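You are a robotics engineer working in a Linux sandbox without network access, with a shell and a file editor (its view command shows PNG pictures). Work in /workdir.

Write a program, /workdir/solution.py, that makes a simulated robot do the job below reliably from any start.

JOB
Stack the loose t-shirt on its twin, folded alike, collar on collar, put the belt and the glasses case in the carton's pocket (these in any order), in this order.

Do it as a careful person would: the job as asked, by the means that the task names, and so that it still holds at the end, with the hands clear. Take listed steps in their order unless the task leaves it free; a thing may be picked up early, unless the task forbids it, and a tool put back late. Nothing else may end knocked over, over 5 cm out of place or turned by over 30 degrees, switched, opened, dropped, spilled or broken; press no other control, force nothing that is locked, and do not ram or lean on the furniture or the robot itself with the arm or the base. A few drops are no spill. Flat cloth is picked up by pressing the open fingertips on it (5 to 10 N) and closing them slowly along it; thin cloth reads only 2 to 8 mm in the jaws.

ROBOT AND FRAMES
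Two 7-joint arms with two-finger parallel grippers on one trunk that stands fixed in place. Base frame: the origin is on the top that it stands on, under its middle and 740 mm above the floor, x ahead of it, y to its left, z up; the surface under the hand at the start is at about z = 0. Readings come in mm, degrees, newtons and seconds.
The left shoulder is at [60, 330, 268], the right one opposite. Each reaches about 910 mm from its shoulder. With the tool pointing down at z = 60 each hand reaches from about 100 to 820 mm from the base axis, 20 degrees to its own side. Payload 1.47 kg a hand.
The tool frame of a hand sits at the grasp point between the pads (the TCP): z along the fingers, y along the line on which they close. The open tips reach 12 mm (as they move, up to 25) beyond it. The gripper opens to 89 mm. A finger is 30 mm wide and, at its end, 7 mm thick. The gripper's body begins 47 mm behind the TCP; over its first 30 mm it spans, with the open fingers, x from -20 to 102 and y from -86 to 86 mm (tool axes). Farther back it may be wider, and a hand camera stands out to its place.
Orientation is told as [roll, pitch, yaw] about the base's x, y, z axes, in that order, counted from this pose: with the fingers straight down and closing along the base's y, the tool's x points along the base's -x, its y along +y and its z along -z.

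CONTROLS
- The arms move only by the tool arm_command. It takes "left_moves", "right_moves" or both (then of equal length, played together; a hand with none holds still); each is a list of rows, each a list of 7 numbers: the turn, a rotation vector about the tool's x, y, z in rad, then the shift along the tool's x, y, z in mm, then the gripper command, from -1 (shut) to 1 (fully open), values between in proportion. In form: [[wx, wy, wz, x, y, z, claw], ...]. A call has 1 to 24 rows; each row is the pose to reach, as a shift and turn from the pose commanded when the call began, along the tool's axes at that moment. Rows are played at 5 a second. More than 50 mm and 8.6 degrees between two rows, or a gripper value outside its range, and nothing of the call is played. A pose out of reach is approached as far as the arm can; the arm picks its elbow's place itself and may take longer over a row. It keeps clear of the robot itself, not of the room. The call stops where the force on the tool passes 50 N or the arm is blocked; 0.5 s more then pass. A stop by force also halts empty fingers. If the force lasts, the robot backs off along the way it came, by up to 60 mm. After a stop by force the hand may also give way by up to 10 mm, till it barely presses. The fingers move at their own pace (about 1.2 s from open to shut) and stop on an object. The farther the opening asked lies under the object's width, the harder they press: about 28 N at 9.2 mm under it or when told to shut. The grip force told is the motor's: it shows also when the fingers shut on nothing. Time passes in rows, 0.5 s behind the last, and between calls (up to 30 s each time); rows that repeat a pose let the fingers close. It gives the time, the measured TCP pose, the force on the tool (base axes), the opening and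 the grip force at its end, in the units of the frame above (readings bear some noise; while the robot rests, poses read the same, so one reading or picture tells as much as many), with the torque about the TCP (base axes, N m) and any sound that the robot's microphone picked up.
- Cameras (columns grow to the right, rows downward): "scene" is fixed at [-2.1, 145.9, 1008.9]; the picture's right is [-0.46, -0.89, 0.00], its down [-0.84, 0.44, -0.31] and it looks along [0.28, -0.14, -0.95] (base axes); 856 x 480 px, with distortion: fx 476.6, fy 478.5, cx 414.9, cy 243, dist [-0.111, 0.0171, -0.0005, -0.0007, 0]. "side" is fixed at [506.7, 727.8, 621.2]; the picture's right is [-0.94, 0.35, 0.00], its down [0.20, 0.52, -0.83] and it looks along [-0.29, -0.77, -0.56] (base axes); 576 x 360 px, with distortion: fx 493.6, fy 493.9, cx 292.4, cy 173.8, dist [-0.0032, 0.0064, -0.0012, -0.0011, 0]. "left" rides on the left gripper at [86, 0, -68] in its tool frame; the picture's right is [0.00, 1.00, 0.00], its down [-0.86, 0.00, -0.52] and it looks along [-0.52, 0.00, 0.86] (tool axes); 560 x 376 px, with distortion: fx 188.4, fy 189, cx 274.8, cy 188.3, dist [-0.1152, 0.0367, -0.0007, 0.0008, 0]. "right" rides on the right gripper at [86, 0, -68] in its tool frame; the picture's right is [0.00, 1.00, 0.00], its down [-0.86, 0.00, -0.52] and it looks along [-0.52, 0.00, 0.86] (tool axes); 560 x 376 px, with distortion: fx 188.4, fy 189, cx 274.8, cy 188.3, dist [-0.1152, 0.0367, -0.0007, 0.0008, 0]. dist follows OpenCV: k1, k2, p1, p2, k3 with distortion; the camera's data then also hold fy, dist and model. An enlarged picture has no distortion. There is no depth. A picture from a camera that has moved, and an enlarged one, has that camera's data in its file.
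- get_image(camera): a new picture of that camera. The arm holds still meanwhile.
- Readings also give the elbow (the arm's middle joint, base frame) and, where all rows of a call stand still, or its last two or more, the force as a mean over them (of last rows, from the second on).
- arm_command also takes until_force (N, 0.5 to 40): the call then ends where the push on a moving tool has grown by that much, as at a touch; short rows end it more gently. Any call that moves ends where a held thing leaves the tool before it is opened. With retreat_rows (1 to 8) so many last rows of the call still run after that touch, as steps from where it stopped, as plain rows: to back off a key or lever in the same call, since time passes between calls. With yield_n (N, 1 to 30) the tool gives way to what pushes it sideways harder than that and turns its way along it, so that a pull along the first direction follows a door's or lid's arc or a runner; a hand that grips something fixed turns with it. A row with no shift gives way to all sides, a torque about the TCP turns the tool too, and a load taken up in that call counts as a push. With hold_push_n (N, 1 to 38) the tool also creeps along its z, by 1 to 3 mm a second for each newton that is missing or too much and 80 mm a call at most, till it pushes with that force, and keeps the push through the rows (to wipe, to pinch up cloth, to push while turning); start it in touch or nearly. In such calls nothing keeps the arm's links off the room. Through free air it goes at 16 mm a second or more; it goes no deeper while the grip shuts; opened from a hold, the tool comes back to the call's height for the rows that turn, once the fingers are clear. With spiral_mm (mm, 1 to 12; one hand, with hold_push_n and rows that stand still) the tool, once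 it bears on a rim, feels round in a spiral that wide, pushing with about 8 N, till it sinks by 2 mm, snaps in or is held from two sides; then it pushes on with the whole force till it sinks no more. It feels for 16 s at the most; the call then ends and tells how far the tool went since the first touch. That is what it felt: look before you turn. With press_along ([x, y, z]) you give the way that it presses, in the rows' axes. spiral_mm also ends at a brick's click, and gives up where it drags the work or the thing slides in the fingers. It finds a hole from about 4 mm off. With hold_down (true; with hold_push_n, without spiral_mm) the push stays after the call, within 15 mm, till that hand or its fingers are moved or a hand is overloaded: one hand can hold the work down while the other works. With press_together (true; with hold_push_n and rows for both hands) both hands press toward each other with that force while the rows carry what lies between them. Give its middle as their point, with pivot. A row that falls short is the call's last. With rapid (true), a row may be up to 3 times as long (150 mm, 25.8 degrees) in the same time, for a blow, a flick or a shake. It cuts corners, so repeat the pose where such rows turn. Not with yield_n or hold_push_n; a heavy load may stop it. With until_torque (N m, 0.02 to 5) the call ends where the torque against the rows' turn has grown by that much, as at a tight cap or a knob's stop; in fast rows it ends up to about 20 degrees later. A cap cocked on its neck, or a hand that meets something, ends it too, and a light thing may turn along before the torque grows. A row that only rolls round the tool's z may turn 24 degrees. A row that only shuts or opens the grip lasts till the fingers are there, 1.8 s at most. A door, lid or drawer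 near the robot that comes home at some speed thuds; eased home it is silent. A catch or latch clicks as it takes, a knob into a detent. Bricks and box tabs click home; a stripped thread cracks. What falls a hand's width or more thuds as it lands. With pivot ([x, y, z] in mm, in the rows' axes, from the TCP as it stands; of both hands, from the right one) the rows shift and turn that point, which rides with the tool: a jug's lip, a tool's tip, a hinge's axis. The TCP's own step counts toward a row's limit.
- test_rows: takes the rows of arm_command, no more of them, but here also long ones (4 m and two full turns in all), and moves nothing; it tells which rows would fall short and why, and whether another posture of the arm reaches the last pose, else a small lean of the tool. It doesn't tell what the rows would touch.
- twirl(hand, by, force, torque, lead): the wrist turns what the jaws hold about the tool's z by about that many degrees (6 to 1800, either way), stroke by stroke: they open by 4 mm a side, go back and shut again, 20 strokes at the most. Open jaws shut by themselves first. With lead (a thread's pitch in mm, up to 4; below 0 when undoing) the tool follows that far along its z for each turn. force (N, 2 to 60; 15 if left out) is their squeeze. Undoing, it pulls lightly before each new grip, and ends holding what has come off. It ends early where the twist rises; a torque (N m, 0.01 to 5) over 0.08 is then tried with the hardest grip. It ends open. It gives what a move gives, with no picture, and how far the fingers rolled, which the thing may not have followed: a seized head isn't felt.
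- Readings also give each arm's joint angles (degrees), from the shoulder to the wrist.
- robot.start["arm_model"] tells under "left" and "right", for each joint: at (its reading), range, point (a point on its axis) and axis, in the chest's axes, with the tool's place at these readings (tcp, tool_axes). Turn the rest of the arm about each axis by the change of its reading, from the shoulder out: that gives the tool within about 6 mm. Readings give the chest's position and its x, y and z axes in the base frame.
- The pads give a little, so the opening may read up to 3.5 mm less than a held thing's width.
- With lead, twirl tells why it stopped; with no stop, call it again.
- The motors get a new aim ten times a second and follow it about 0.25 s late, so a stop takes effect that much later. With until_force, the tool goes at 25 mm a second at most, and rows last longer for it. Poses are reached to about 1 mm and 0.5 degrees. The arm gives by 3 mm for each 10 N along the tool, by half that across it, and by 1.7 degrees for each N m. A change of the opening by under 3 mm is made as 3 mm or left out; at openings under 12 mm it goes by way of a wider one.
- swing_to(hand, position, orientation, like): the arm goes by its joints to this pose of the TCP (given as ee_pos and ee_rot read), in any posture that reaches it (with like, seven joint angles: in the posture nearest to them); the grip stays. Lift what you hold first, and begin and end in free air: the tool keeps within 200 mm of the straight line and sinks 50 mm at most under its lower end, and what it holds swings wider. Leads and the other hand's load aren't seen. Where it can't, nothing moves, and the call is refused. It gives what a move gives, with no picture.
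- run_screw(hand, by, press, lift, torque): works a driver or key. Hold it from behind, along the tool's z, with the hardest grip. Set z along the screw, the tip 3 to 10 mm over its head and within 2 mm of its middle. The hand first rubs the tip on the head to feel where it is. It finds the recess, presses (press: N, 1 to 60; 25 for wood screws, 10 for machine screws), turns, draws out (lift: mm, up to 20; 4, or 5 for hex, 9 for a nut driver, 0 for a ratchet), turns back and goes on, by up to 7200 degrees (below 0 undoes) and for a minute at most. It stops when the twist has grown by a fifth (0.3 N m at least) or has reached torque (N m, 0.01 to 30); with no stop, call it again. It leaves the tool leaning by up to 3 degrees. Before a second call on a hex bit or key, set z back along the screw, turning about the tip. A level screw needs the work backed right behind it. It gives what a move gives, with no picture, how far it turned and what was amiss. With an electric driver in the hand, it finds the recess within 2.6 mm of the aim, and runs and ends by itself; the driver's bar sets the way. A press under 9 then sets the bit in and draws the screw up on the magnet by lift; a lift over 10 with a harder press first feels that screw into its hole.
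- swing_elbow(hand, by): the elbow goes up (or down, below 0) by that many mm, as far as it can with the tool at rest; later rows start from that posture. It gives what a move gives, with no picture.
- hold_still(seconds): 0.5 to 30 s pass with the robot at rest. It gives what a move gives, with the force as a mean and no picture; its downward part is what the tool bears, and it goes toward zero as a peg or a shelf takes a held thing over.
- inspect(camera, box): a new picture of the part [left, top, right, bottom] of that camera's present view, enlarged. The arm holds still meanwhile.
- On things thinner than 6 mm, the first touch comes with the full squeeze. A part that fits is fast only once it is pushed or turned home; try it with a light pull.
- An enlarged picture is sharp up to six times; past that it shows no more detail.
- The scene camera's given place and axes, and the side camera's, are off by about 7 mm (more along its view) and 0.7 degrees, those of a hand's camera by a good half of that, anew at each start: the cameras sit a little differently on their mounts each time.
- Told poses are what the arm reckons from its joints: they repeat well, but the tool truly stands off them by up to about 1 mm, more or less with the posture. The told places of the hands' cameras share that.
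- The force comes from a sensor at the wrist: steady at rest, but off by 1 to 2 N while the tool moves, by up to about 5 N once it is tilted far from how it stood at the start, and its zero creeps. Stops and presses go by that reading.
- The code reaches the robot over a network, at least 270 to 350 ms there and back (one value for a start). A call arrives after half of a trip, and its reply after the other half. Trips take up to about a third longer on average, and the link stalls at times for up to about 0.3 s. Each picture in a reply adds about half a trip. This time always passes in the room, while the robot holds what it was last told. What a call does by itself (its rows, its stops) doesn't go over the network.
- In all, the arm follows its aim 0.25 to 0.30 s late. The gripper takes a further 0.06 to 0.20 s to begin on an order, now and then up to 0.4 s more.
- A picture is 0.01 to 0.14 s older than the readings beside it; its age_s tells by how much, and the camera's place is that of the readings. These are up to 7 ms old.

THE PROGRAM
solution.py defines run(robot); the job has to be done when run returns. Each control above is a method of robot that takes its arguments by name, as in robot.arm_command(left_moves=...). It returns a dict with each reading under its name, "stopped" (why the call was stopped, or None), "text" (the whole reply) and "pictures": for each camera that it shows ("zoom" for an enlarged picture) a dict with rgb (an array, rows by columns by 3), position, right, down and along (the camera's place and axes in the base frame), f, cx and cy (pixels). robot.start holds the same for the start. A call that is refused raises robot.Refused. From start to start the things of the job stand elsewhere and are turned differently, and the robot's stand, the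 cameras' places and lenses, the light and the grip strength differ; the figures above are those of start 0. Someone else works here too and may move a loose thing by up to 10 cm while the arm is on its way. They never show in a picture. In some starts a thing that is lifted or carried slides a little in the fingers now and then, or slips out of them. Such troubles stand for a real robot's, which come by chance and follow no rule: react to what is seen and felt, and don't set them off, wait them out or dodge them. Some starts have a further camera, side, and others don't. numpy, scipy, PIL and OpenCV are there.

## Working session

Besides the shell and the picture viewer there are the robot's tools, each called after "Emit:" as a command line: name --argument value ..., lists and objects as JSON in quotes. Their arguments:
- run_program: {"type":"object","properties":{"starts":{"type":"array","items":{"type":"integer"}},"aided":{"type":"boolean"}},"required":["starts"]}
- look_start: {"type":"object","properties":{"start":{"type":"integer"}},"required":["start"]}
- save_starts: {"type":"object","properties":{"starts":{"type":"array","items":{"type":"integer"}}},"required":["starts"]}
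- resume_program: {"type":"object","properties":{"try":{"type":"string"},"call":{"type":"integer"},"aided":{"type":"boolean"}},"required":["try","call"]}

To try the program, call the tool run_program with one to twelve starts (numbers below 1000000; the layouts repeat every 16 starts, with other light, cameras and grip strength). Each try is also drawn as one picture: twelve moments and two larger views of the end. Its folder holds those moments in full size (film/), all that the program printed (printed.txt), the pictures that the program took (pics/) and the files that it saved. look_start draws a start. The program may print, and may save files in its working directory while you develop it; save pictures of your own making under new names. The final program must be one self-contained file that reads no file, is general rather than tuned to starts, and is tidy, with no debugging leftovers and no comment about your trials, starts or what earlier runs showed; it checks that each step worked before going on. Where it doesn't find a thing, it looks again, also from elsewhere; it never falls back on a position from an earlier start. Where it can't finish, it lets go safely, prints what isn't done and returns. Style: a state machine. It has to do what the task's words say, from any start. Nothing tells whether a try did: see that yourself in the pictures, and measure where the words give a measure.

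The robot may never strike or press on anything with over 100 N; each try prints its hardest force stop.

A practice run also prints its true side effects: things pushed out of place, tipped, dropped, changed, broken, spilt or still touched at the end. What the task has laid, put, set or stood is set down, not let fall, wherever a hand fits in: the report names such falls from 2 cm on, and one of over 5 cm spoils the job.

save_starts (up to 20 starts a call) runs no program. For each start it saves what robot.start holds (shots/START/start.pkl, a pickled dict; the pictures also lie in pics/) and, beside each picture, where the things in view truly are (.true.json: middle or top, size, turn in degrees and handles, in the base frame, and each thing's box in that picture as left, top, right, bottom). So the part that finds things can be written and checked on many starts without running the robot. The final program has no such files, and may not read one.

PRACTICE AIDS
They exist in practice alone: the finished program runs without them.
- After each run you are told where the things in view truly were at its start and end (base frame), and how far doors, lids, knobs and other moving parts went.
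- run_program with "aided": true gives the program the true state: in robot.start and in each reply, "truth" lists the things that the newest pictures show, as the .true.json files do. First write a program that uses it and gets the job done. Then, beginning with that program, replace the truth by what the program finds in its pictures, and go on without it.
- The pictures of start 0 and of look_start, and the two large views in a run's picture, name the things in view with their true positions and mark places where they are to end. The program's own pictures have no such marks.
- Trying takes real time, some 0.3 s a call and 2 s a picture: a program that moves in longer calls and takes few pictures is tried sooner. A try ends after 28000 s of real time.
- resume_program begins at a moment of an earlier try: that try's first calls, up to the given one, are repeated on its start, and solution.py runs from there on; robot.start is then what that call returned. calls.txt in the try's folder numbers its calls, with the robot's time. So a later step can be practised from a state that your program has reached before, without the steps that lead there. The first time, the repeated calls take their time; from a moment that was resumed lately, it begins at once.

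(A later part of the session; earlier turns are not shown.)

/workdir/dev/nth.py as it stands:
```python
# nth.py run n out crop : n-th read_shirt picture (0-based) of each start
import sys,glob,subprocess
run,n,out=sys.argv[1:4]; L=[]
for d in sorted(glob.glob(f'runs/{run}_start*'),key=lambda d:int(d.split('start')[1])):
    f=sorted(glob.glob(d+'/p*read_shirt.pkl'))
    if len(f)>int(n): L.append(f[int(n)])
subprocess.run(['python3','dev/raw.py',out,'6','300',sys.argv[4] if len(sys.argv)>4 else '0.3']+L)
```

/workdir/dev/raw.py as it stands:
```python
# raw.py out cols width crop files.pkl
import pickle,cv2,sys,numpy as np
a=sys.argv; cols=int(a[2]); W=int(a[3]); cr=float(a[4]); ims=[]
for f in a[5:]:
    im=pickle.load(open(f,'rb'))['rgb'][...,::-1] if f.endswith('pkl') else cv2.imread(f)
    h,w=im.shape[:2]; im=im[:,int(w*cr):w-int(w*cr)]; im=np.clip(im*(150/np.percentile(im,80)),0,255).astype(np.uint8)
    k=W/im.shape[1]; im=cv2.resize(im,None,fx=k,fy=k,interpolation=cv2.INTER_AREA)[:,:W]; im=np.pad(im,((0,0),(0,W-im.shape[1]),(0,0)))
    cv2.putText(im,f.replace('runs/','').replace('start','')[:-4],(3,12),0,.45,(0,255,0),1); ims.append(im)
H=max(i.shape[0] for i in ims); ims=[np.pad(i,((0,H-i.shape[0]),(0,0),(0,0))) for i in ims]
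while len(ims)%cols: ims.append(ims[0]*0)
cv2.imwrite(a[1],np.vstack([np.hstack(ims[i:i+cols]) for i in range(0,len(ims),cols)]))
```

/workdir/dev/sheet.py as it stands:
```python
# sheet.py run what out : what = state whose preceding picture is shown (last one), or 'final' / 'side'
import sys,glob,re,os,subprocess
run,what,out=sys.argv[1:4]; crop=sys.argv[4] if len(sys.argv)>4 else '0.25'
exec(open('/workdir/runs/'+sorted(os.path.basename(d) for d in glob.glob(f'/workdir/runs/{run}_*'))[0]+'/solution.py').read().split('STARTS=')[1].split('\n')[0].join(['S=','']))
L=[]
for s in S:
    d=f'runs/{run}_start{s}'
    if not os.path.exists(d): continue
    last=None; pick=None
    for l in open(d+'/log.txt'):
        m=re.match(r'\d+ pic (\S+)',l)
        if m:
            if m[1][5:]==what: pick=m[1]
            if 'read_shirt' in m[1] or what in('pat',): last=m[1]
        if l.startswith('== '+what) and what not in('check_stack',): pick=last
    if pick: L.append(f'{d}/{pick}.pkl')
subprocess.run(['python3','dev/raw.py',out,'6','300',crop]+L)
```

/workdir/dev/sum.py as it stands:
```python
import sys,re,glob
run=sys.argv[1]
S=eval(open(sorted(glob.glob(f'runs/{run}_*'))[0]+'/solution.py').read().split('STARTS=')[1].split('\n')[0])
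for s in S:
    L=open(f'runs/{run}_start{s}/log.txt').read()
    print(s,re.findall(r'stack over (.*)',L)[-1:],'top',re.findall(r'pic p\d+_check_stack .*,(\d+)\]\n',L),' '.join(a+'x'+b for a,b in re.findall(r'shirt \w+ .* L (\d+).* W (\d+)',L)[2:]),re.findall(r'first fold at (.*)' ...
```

View /workdir/v/a.png

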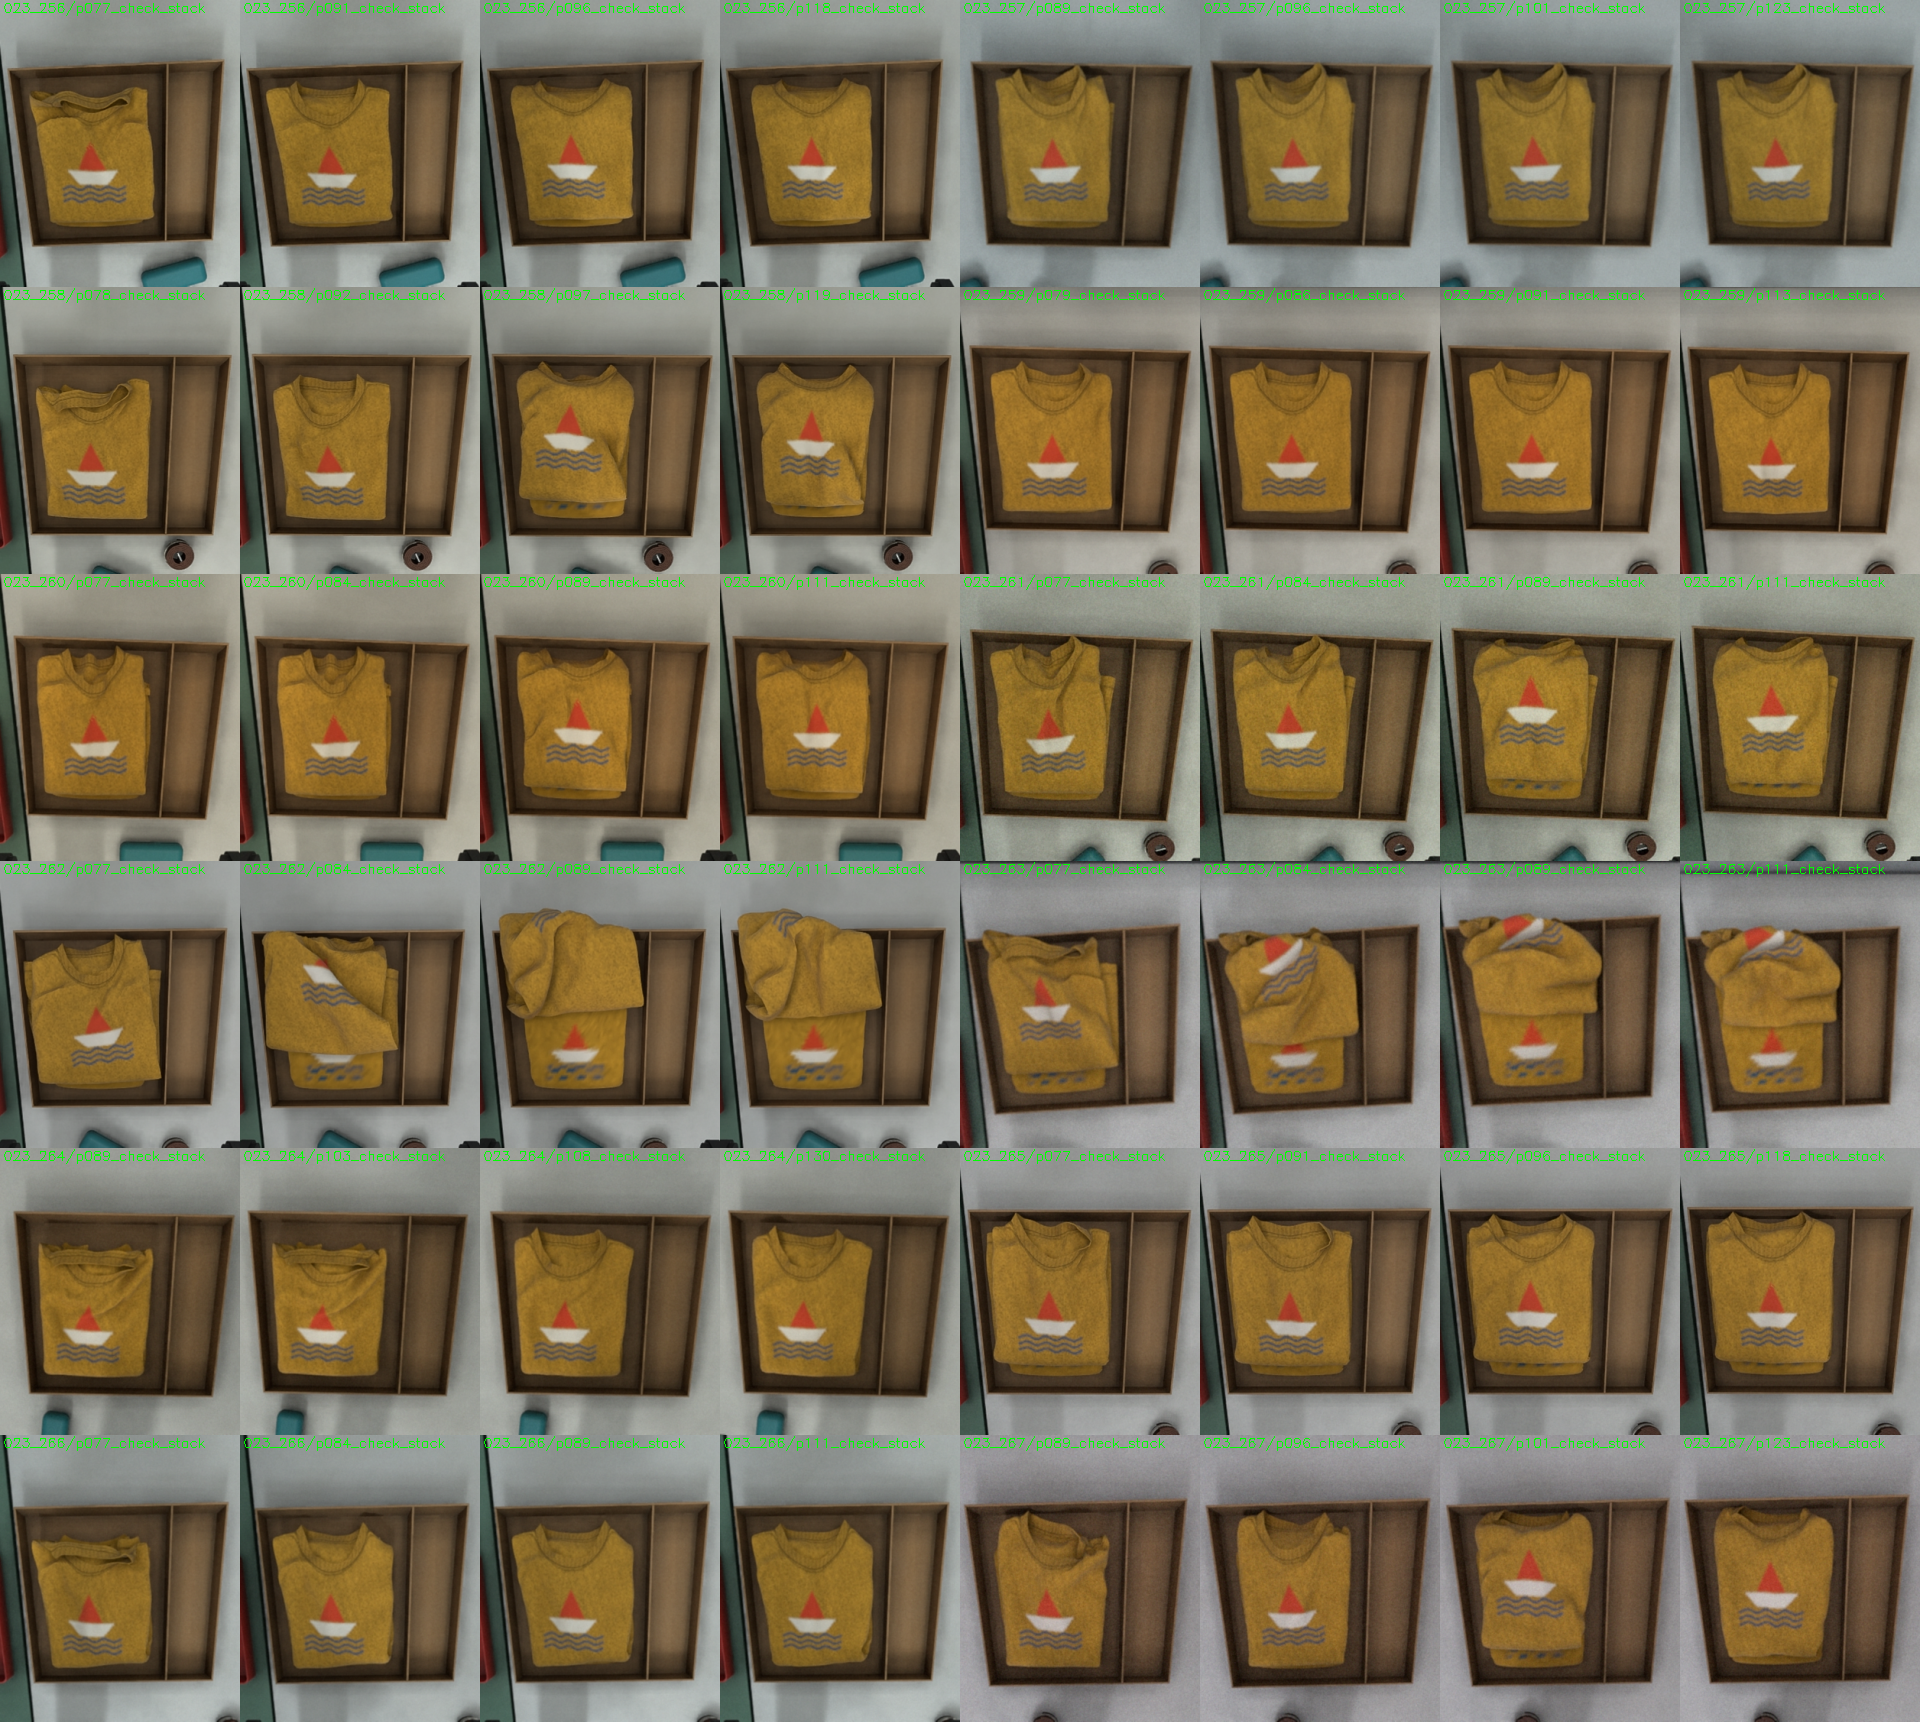

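```bash
cd /workdir; python3 dev/nth.py 023 4 v/a.png 0.3; python3 dev/sheet.py 023 half v/b.png 0.1; python3 dev/sum.py 023 | sed 's/.*top//'; grep -A6 "== stroke$" runs/023_start256/log.txt | cut -c1-420;  grep -A6 "== stroke$" runs/023_start264/log.txt | cut -c1-420; grep -h "stopped in" runs/023_start262/log.txt | grep -v "as much as" | cut -c1-400
```

```text
 ['79', '61', '57', '55'] 430x322 432x256 438x184 ['[93.1, 87.4]'] ['TROUBLE a move ended early (out of reach)']
 ['70', '62', '61', '58'] 429x321 430x246 430x176 430x177 ['[87.8, 83.3]'] []
 ['73', '60', '81', '68'] 429x323 433x256 434x183 ['[91.5, 86.2]'] ['TROUBLE a move ended early (out of reach)']
 ['59', '56', '56', '53'] 429x321 433x259 436x180 ['[96.7, 91.3]'] []
 ['63', '62', '63', '57'] 419x322 432x259 431x177 ['[96.1, 88.6]'] []
 ['65', '64', '69', '60'] 431x333 433x253 437x171 ['[92.1, 89.3]'] []
 ['59', '89', '106', '103'] 430x319 431x255 434x177 ['[97.2, 88.5]'] []
 ['78', '90', '98', '100'] 429x317 429x251 432x178 ['[93.0, 87.4]'] []
ped in row 1 (left hand): the arm was blocked (arm near the other arm); the commanded pose is now the measured one)']
 ['62', '60', '56', '54'] 433x320 433x262 439x185 ['[91.4, 92.2]'] ['TROUBLE a move ended early (out of reach)']
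 ['81', '69', '70', '62'] 429x320 429x249 432x179 ['[89.8, 80.5]'] []
 ['75', '68', '79', '58'] 432x321 429x253 431x183 432x184 ['[98.3, 87.7]'] []
== stroke
78 swing t=225 l[459,395,255] F[0,1,0] o88.4 j[-17,-14,7,127,2,67,81]
79 swing t=230 r[468,142,255] F[0,0,0] o27.6 j[49,31,0,70,0,79,138]
80 arm_c t=233 l[411,333,78] F[0,2,0] o0.0 j[-2,-12,8,172,17,-5,80] r[415,200,78] F[0,0,0] o0.0 j[68,35,-8,98,-28,37,172]
81 arm_c t=236 l[464,335,70] F[0,1,0] o0.0 j[-8,-1,12,162,18,-6,78] r[475,202,70] F[0,0,0] o0.0 j[63,42,-8,90,-26,37,165] left hand out of reach, approached as far as the arm can: row 5 (row 5: the arm can't take that pose from this posture; short by 6.0 mm and 0.0 degrees)
TROUBLE a move ended early (out of reach)
82 arm_c t=237 l[464,334,70] F[0,2,0] o39.6 j[-8,-1,12,162,18,-6,78]
== stroke
90 swing t=239 l[454,469,255] F[0,0,0] o88.4 j[-23,-11,4,124,1,67,69]
91 swing t=244 r[451,216,255] F[0,0,0] o27.7 j[62,43,-14,52,10,83,141]
92 arm_c t=246 l[404,410,80] F[0,1,0] o0.0 j[14,-14,-23,170,34,-2,46] r[402,277,80] F[0,0,0] o0.0 j[82,50,-23,77,-8,47,164]
93 arm_c t=247 l[404,410,80] F[0,1,0] o0.0 j[14,-14,-23,170,34,-2,46] r[402,277,80] F[0,0,0] o0.0 j[82,50,-23,77,-8,46,164] stops so far: 1 stopped in row 1 (left hand): the arm was blocked (arm near the other arm); the commanded pose is now the measured one
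TROUBLE a move ended early (stopped in row 1 (left hand): the arm was blocked (arm near the other arm); the commanded pose is now the measured one)
94 arm_c t=249 l[404,410,80] F[0,1,0] o39.9 j[14,-14,-23,170,34,-2,46] stops so far: 1
98 arm_c t=267 l[415,266,44] F[-3,1,4] o0.0 j[-67,6,76,151,-12,28,20] stops so far: 1, the hardest at 50 N stopped in row 6 (left hand): the force on the tool passed its limit at 50 N (the readings are from after the stop); the commanded pose is now the measured one
```

View /workdir/v/a.png

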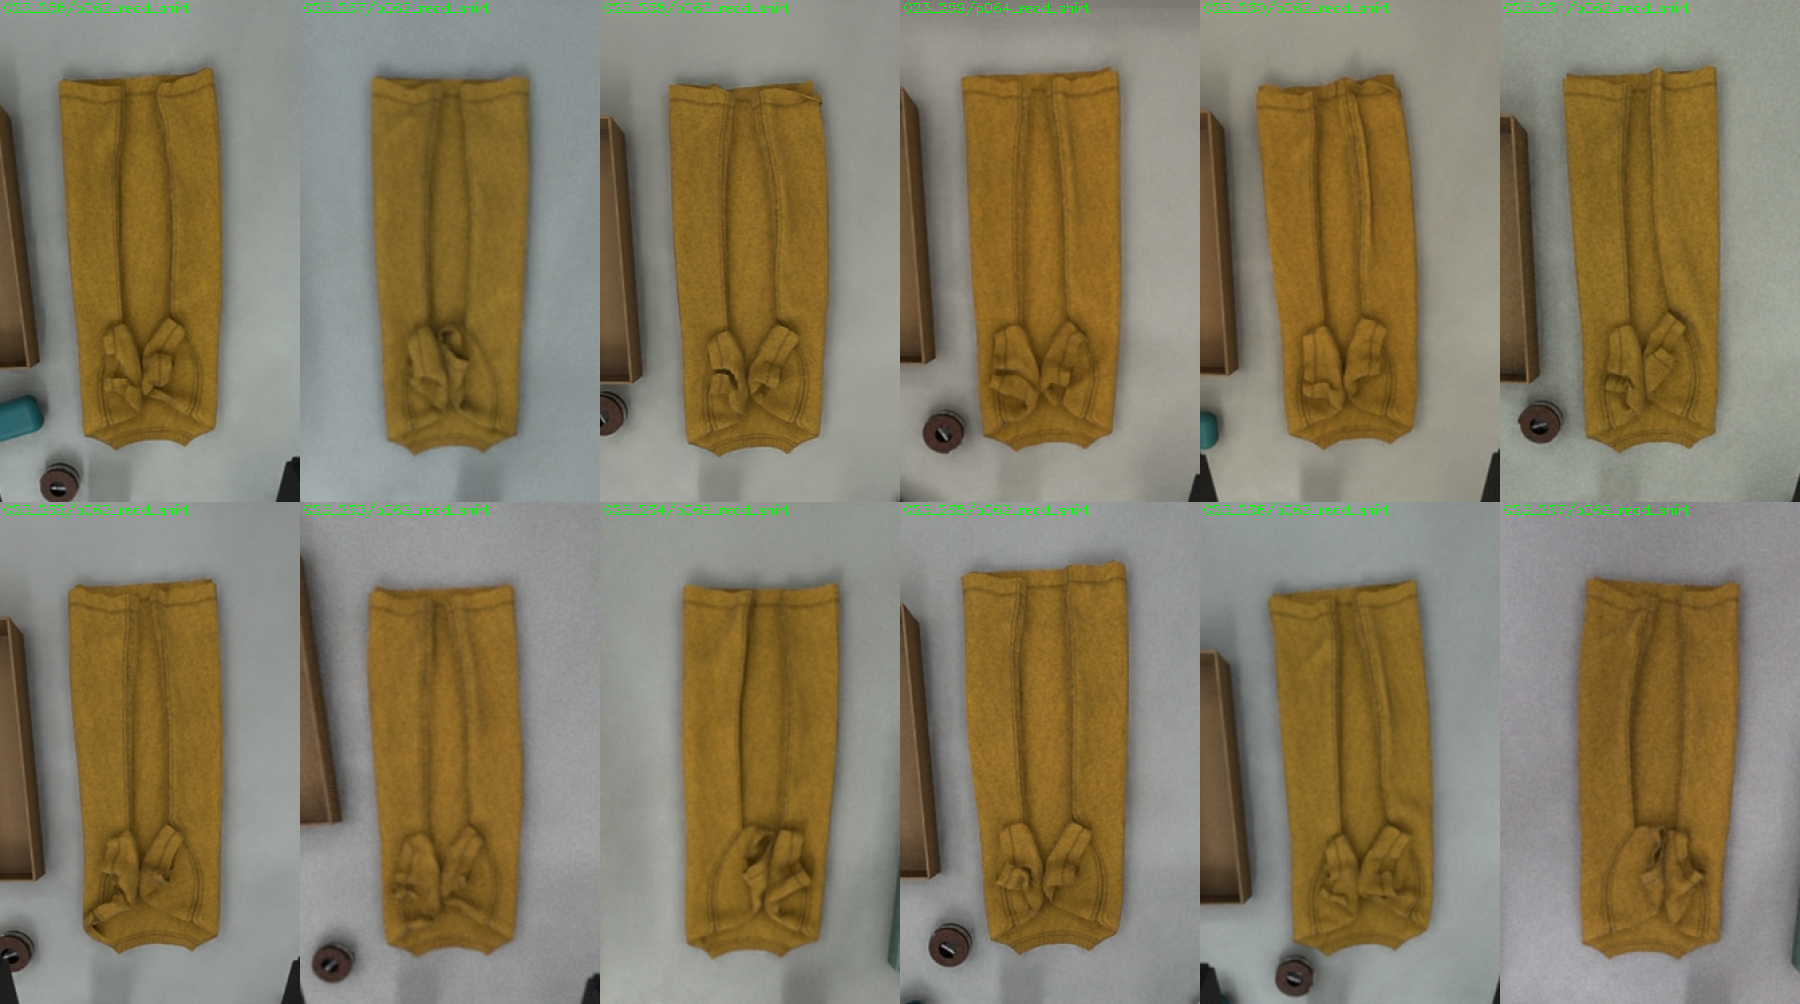

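View /workdir/v/b.png

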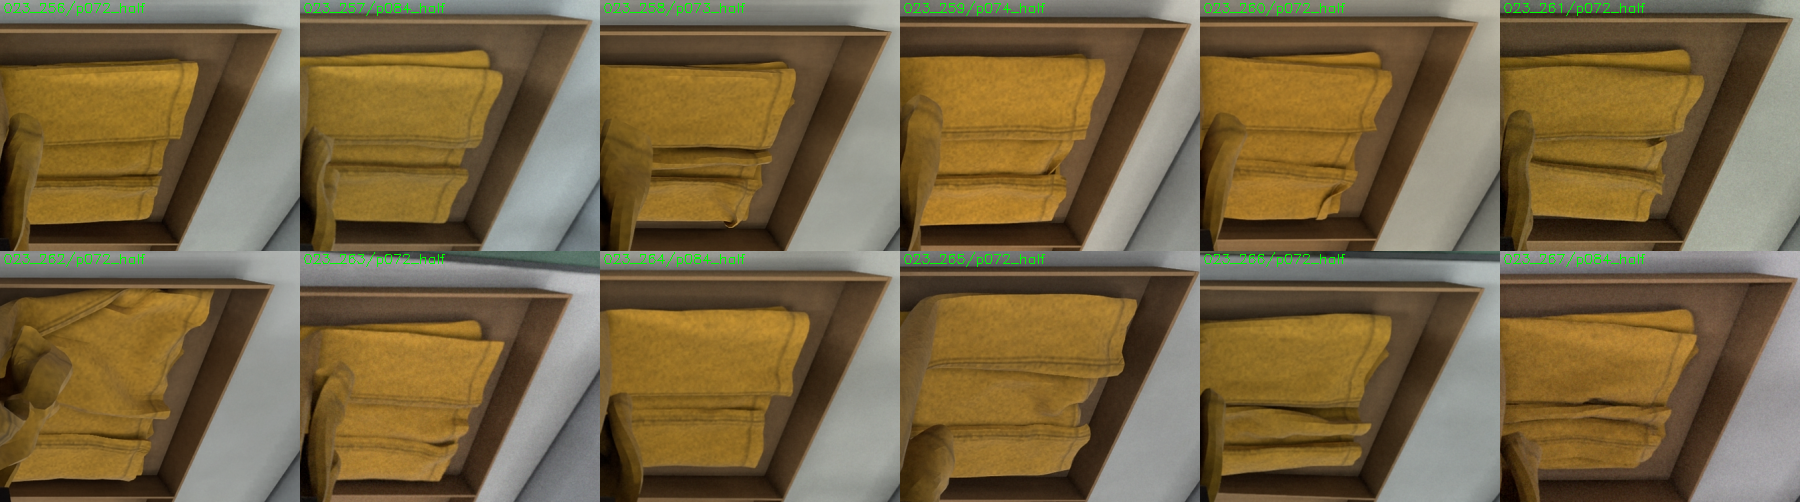

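```bash
cd /workdir; for d in runs/021_* runs/022_* runs/023_*; do echo $(basename $d | sed 's/start//') $(grep -A8 "== lift_strip" $d/log.txt | grep -E " push " | grep -o " o[0-9.]*" | tr -d '\n') '|' $(grep -A1 "== lay_strip" $d/log.txt | tail -1| grep -o " o[0-9.]*" | tr -d '\n'); done | paste - - -; cat dev/height.py
```

```text
021_224 | o88.4	021_225 | o88.3	021_226 | o87.9
021_227 | o88.0	021_228 | o88.1	021_229 | o88.0
021_230 | o87.7	021_231 | o88.6	021_232 | o88.0
021_233 | o88.0	021_234 | o87.7	021_235 | o87.6
022_236 o6.8 o4.4 | o6.8 o4.0	022_237 o6.5 o4.3 | o6.1 o4.0	022_240 o6.4 o6.4 | o6.4 o5.3
022_241 o6.0 o5.2 | o5.2 o4.8	022_242 o5.9 o5.9 | o5.3 o5.0	022_243 o6.7 o4.9 | o6.4 o4.3
022_244 o5.9 o5.9 | o4.7 o4.7	022_245 o6.5 o4.3 | o6.0 o4.3	022_246 o3.7 o6.3 | o3.7 o5.2
022_247 o6.1 o6.1 | o5.1 o4.8	022_248 o6.7 o3.9 | o6.4 o3.9	022_251 o4.8 o3.9 | o4.8 o3.6
023_256 o6.8 o6.4 | o6.4 o4.4	023_257 o4.8 o4.4 | o4.8 o4.1	023_258 o6.8 o4.8 | o6.8 o4.4
023_259 o6.4 o6.1 | o6.4 o4.5	023_260 o6.1 o4.7 | o6.1 o4.7	023_261 o6.5 o4.9 | o5.9 o4.3
023_262 o4.0 o5.2 | o3.6 o4.8	023_263 o6.5 o6.1 | o6.1 o4.8	023_264 o6.3 o6.3 | o6.3 o5.0
023_265 o6.4 o4.4 | o6.0 o4.4	023_266 o6.7 o4.0 | o6.4 o4.0	023_267 o6.8 o4.4 | o6.4 o4.0
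import sys,glob,pickle,cv2,numpy as np
sys.path.insert(0,'/workdir'); import solution as S
run=sys.argv[1]; ims=[]
def cam(p):
    sh=S.at(S.Frame((0,0),p['yaw']).point(*p['bias'][:2]),p['bias'][2]); return dict(p,position=np.array(p['position'])-sh)
for d in sorted(glob.glob(f'runs/{run}_start*'),key=lambda d:int(d.split('start')[1])):
    try: a,b=[cam(pickle.load(open(sorted(glob.glob(d+'/p*%s.pkl'%t))[-1],'rb'))) for t in (sys.argv[2:4] or ('check_stack','side1'))]
    except IndexError: continue
    r=-np.array(a['position'])[2]/a['along'][2]; mid=np.array(a['position'])[:2]
    P=S.Plan(a,a['white'],mid,(300,300),45); o=P.outlines(P.shirt,20000)[0]; c=S.Box(o).origin
    xy=np.stack(np.meshgrid(np.arange(150,-150,-1.)+c[0],np.arange(150,-150,-1.)+c[1],indexing='ij'),-1); Z=np.arange(0,95,1.5); sc=[]
    for z in Z:
        pts=np.insert(xy.reshape(-1,2),2,z,axis=1); I=[]
        for q in(a,b):
            g=cv2.GaussianBlur(np.log(q['rgb'][...,:2].astype(np.float32).sum(-1)+5),(0,0),1 if q is b else .5)
            i=cv2.remap(g,S.project(q,pts).astype(np.float32).reshape(xy.shape),None,1); i=cv2.GaussianBlur(i,(0,0),1)-cv2.GaussianBlur(i,(0,0),4); I.append(i/np.sqrt(cv2.GaussianBlur(i*i,(0,0),4)+1e-5))
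        sc.append(cv2.GaussianBlur(I[0]*I[1],(0,0),7))
    sc=np.array(sc); H=Z[sc.argmax(0)]; ok=sc.max(0)>.2
    px=S.project(a,np.dstack([xy,H]).reshape(-1,3)).astype(np.float32).reshape(xy.shape); rgb=cv2.remap(a['rgb'],px,None,1)
    m=S.Plan(a,a['white'],c,(150,150),45).shirt[::-1,::-1][:300,:300]; m=cv2.erode(cv2.morphologyEx(m.astype(np.uint8),cv2.MORPH_CLOSE,S.disc(61)),S.disc(25))>0
    print(d[-3:],np.percentile(H[m&ok],[5,25,50,75,95,99]),(m&ok).sum()/m.sum())
    im=cv2.applyColorMap(np.clip((H-20)*255/60,0,255).astype(np.uint8),cv2.COLORMAP_JET); im[~ok]=0; ims.append(im)
while len(ims)%6: ims.append(ims[0]*0)
cv2.imwrite('v/h.png',np.vstack([np.hstack(ims[i:i+6]) for i in range(0,len(ims),6)]))
```

```bash
cd /workdir; L=""; M=""; for s in 236 237 241 246 247 251; do L="$L $(ls runs/022_start$s/p*_read_shirt.pkl | tail -1)"; M="$M $(ls runs/022_start$s/p*_half.pkl | tail -1)";  N="$N $(ls runs/022_start$s/p*_check_stack.pkl | tail -1)"; done; python3 dev/raw.py v/a.png 6 300 0.3 $L; python3 dev/raw.py v/b.png 6 300 0.1 $M $N; python3 -c "
import cv2,numpy as np
cv2.imwrite('v/a.png',np.vstack([cv2.imread('v/a.png'),cv2.imread('v/b.png')]))"; python3 dev/height.py 023
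```

```text
256 [ 6.  43.5 48.  52.5 79.5 94.5] 0.9849082681290265
257 [24.  42.  46.5 49.5 91.5 93. ] 0.9961715657647136
258 [ 6.  48.  52.5 57.  93.  94.5] 0.9782622255489022
259 [19.5 43.5 46.5 49.5 67.5 90. ] 0.9944740238786706
260 [ 7.5 45.  52.5 55.5 73.5 93. ] 0.9891991786447638
261 [ 7.5 34.5 46.5 51.  85.5 91.5] 0.9899575644693639
262 [15.  27.  40.5 73.5 90.  93. ] 0.9737526205450734
263 [19.5 24.  37.5 64.5 84.  94.5] 0.971870665742025
264 [ 9.  40.5 45.  48.  66.  93. ] 0.9940830885438523
265 [15.  39.  45.  49.5 91.5 93. ] 0.9975112958175273
266 [19.5 48.  51.  54.  79.5 90. ] 0.9928374540594721
267 [10.5 42.  49.5 54.  67.5 91.5] 0.9880336004468602
```

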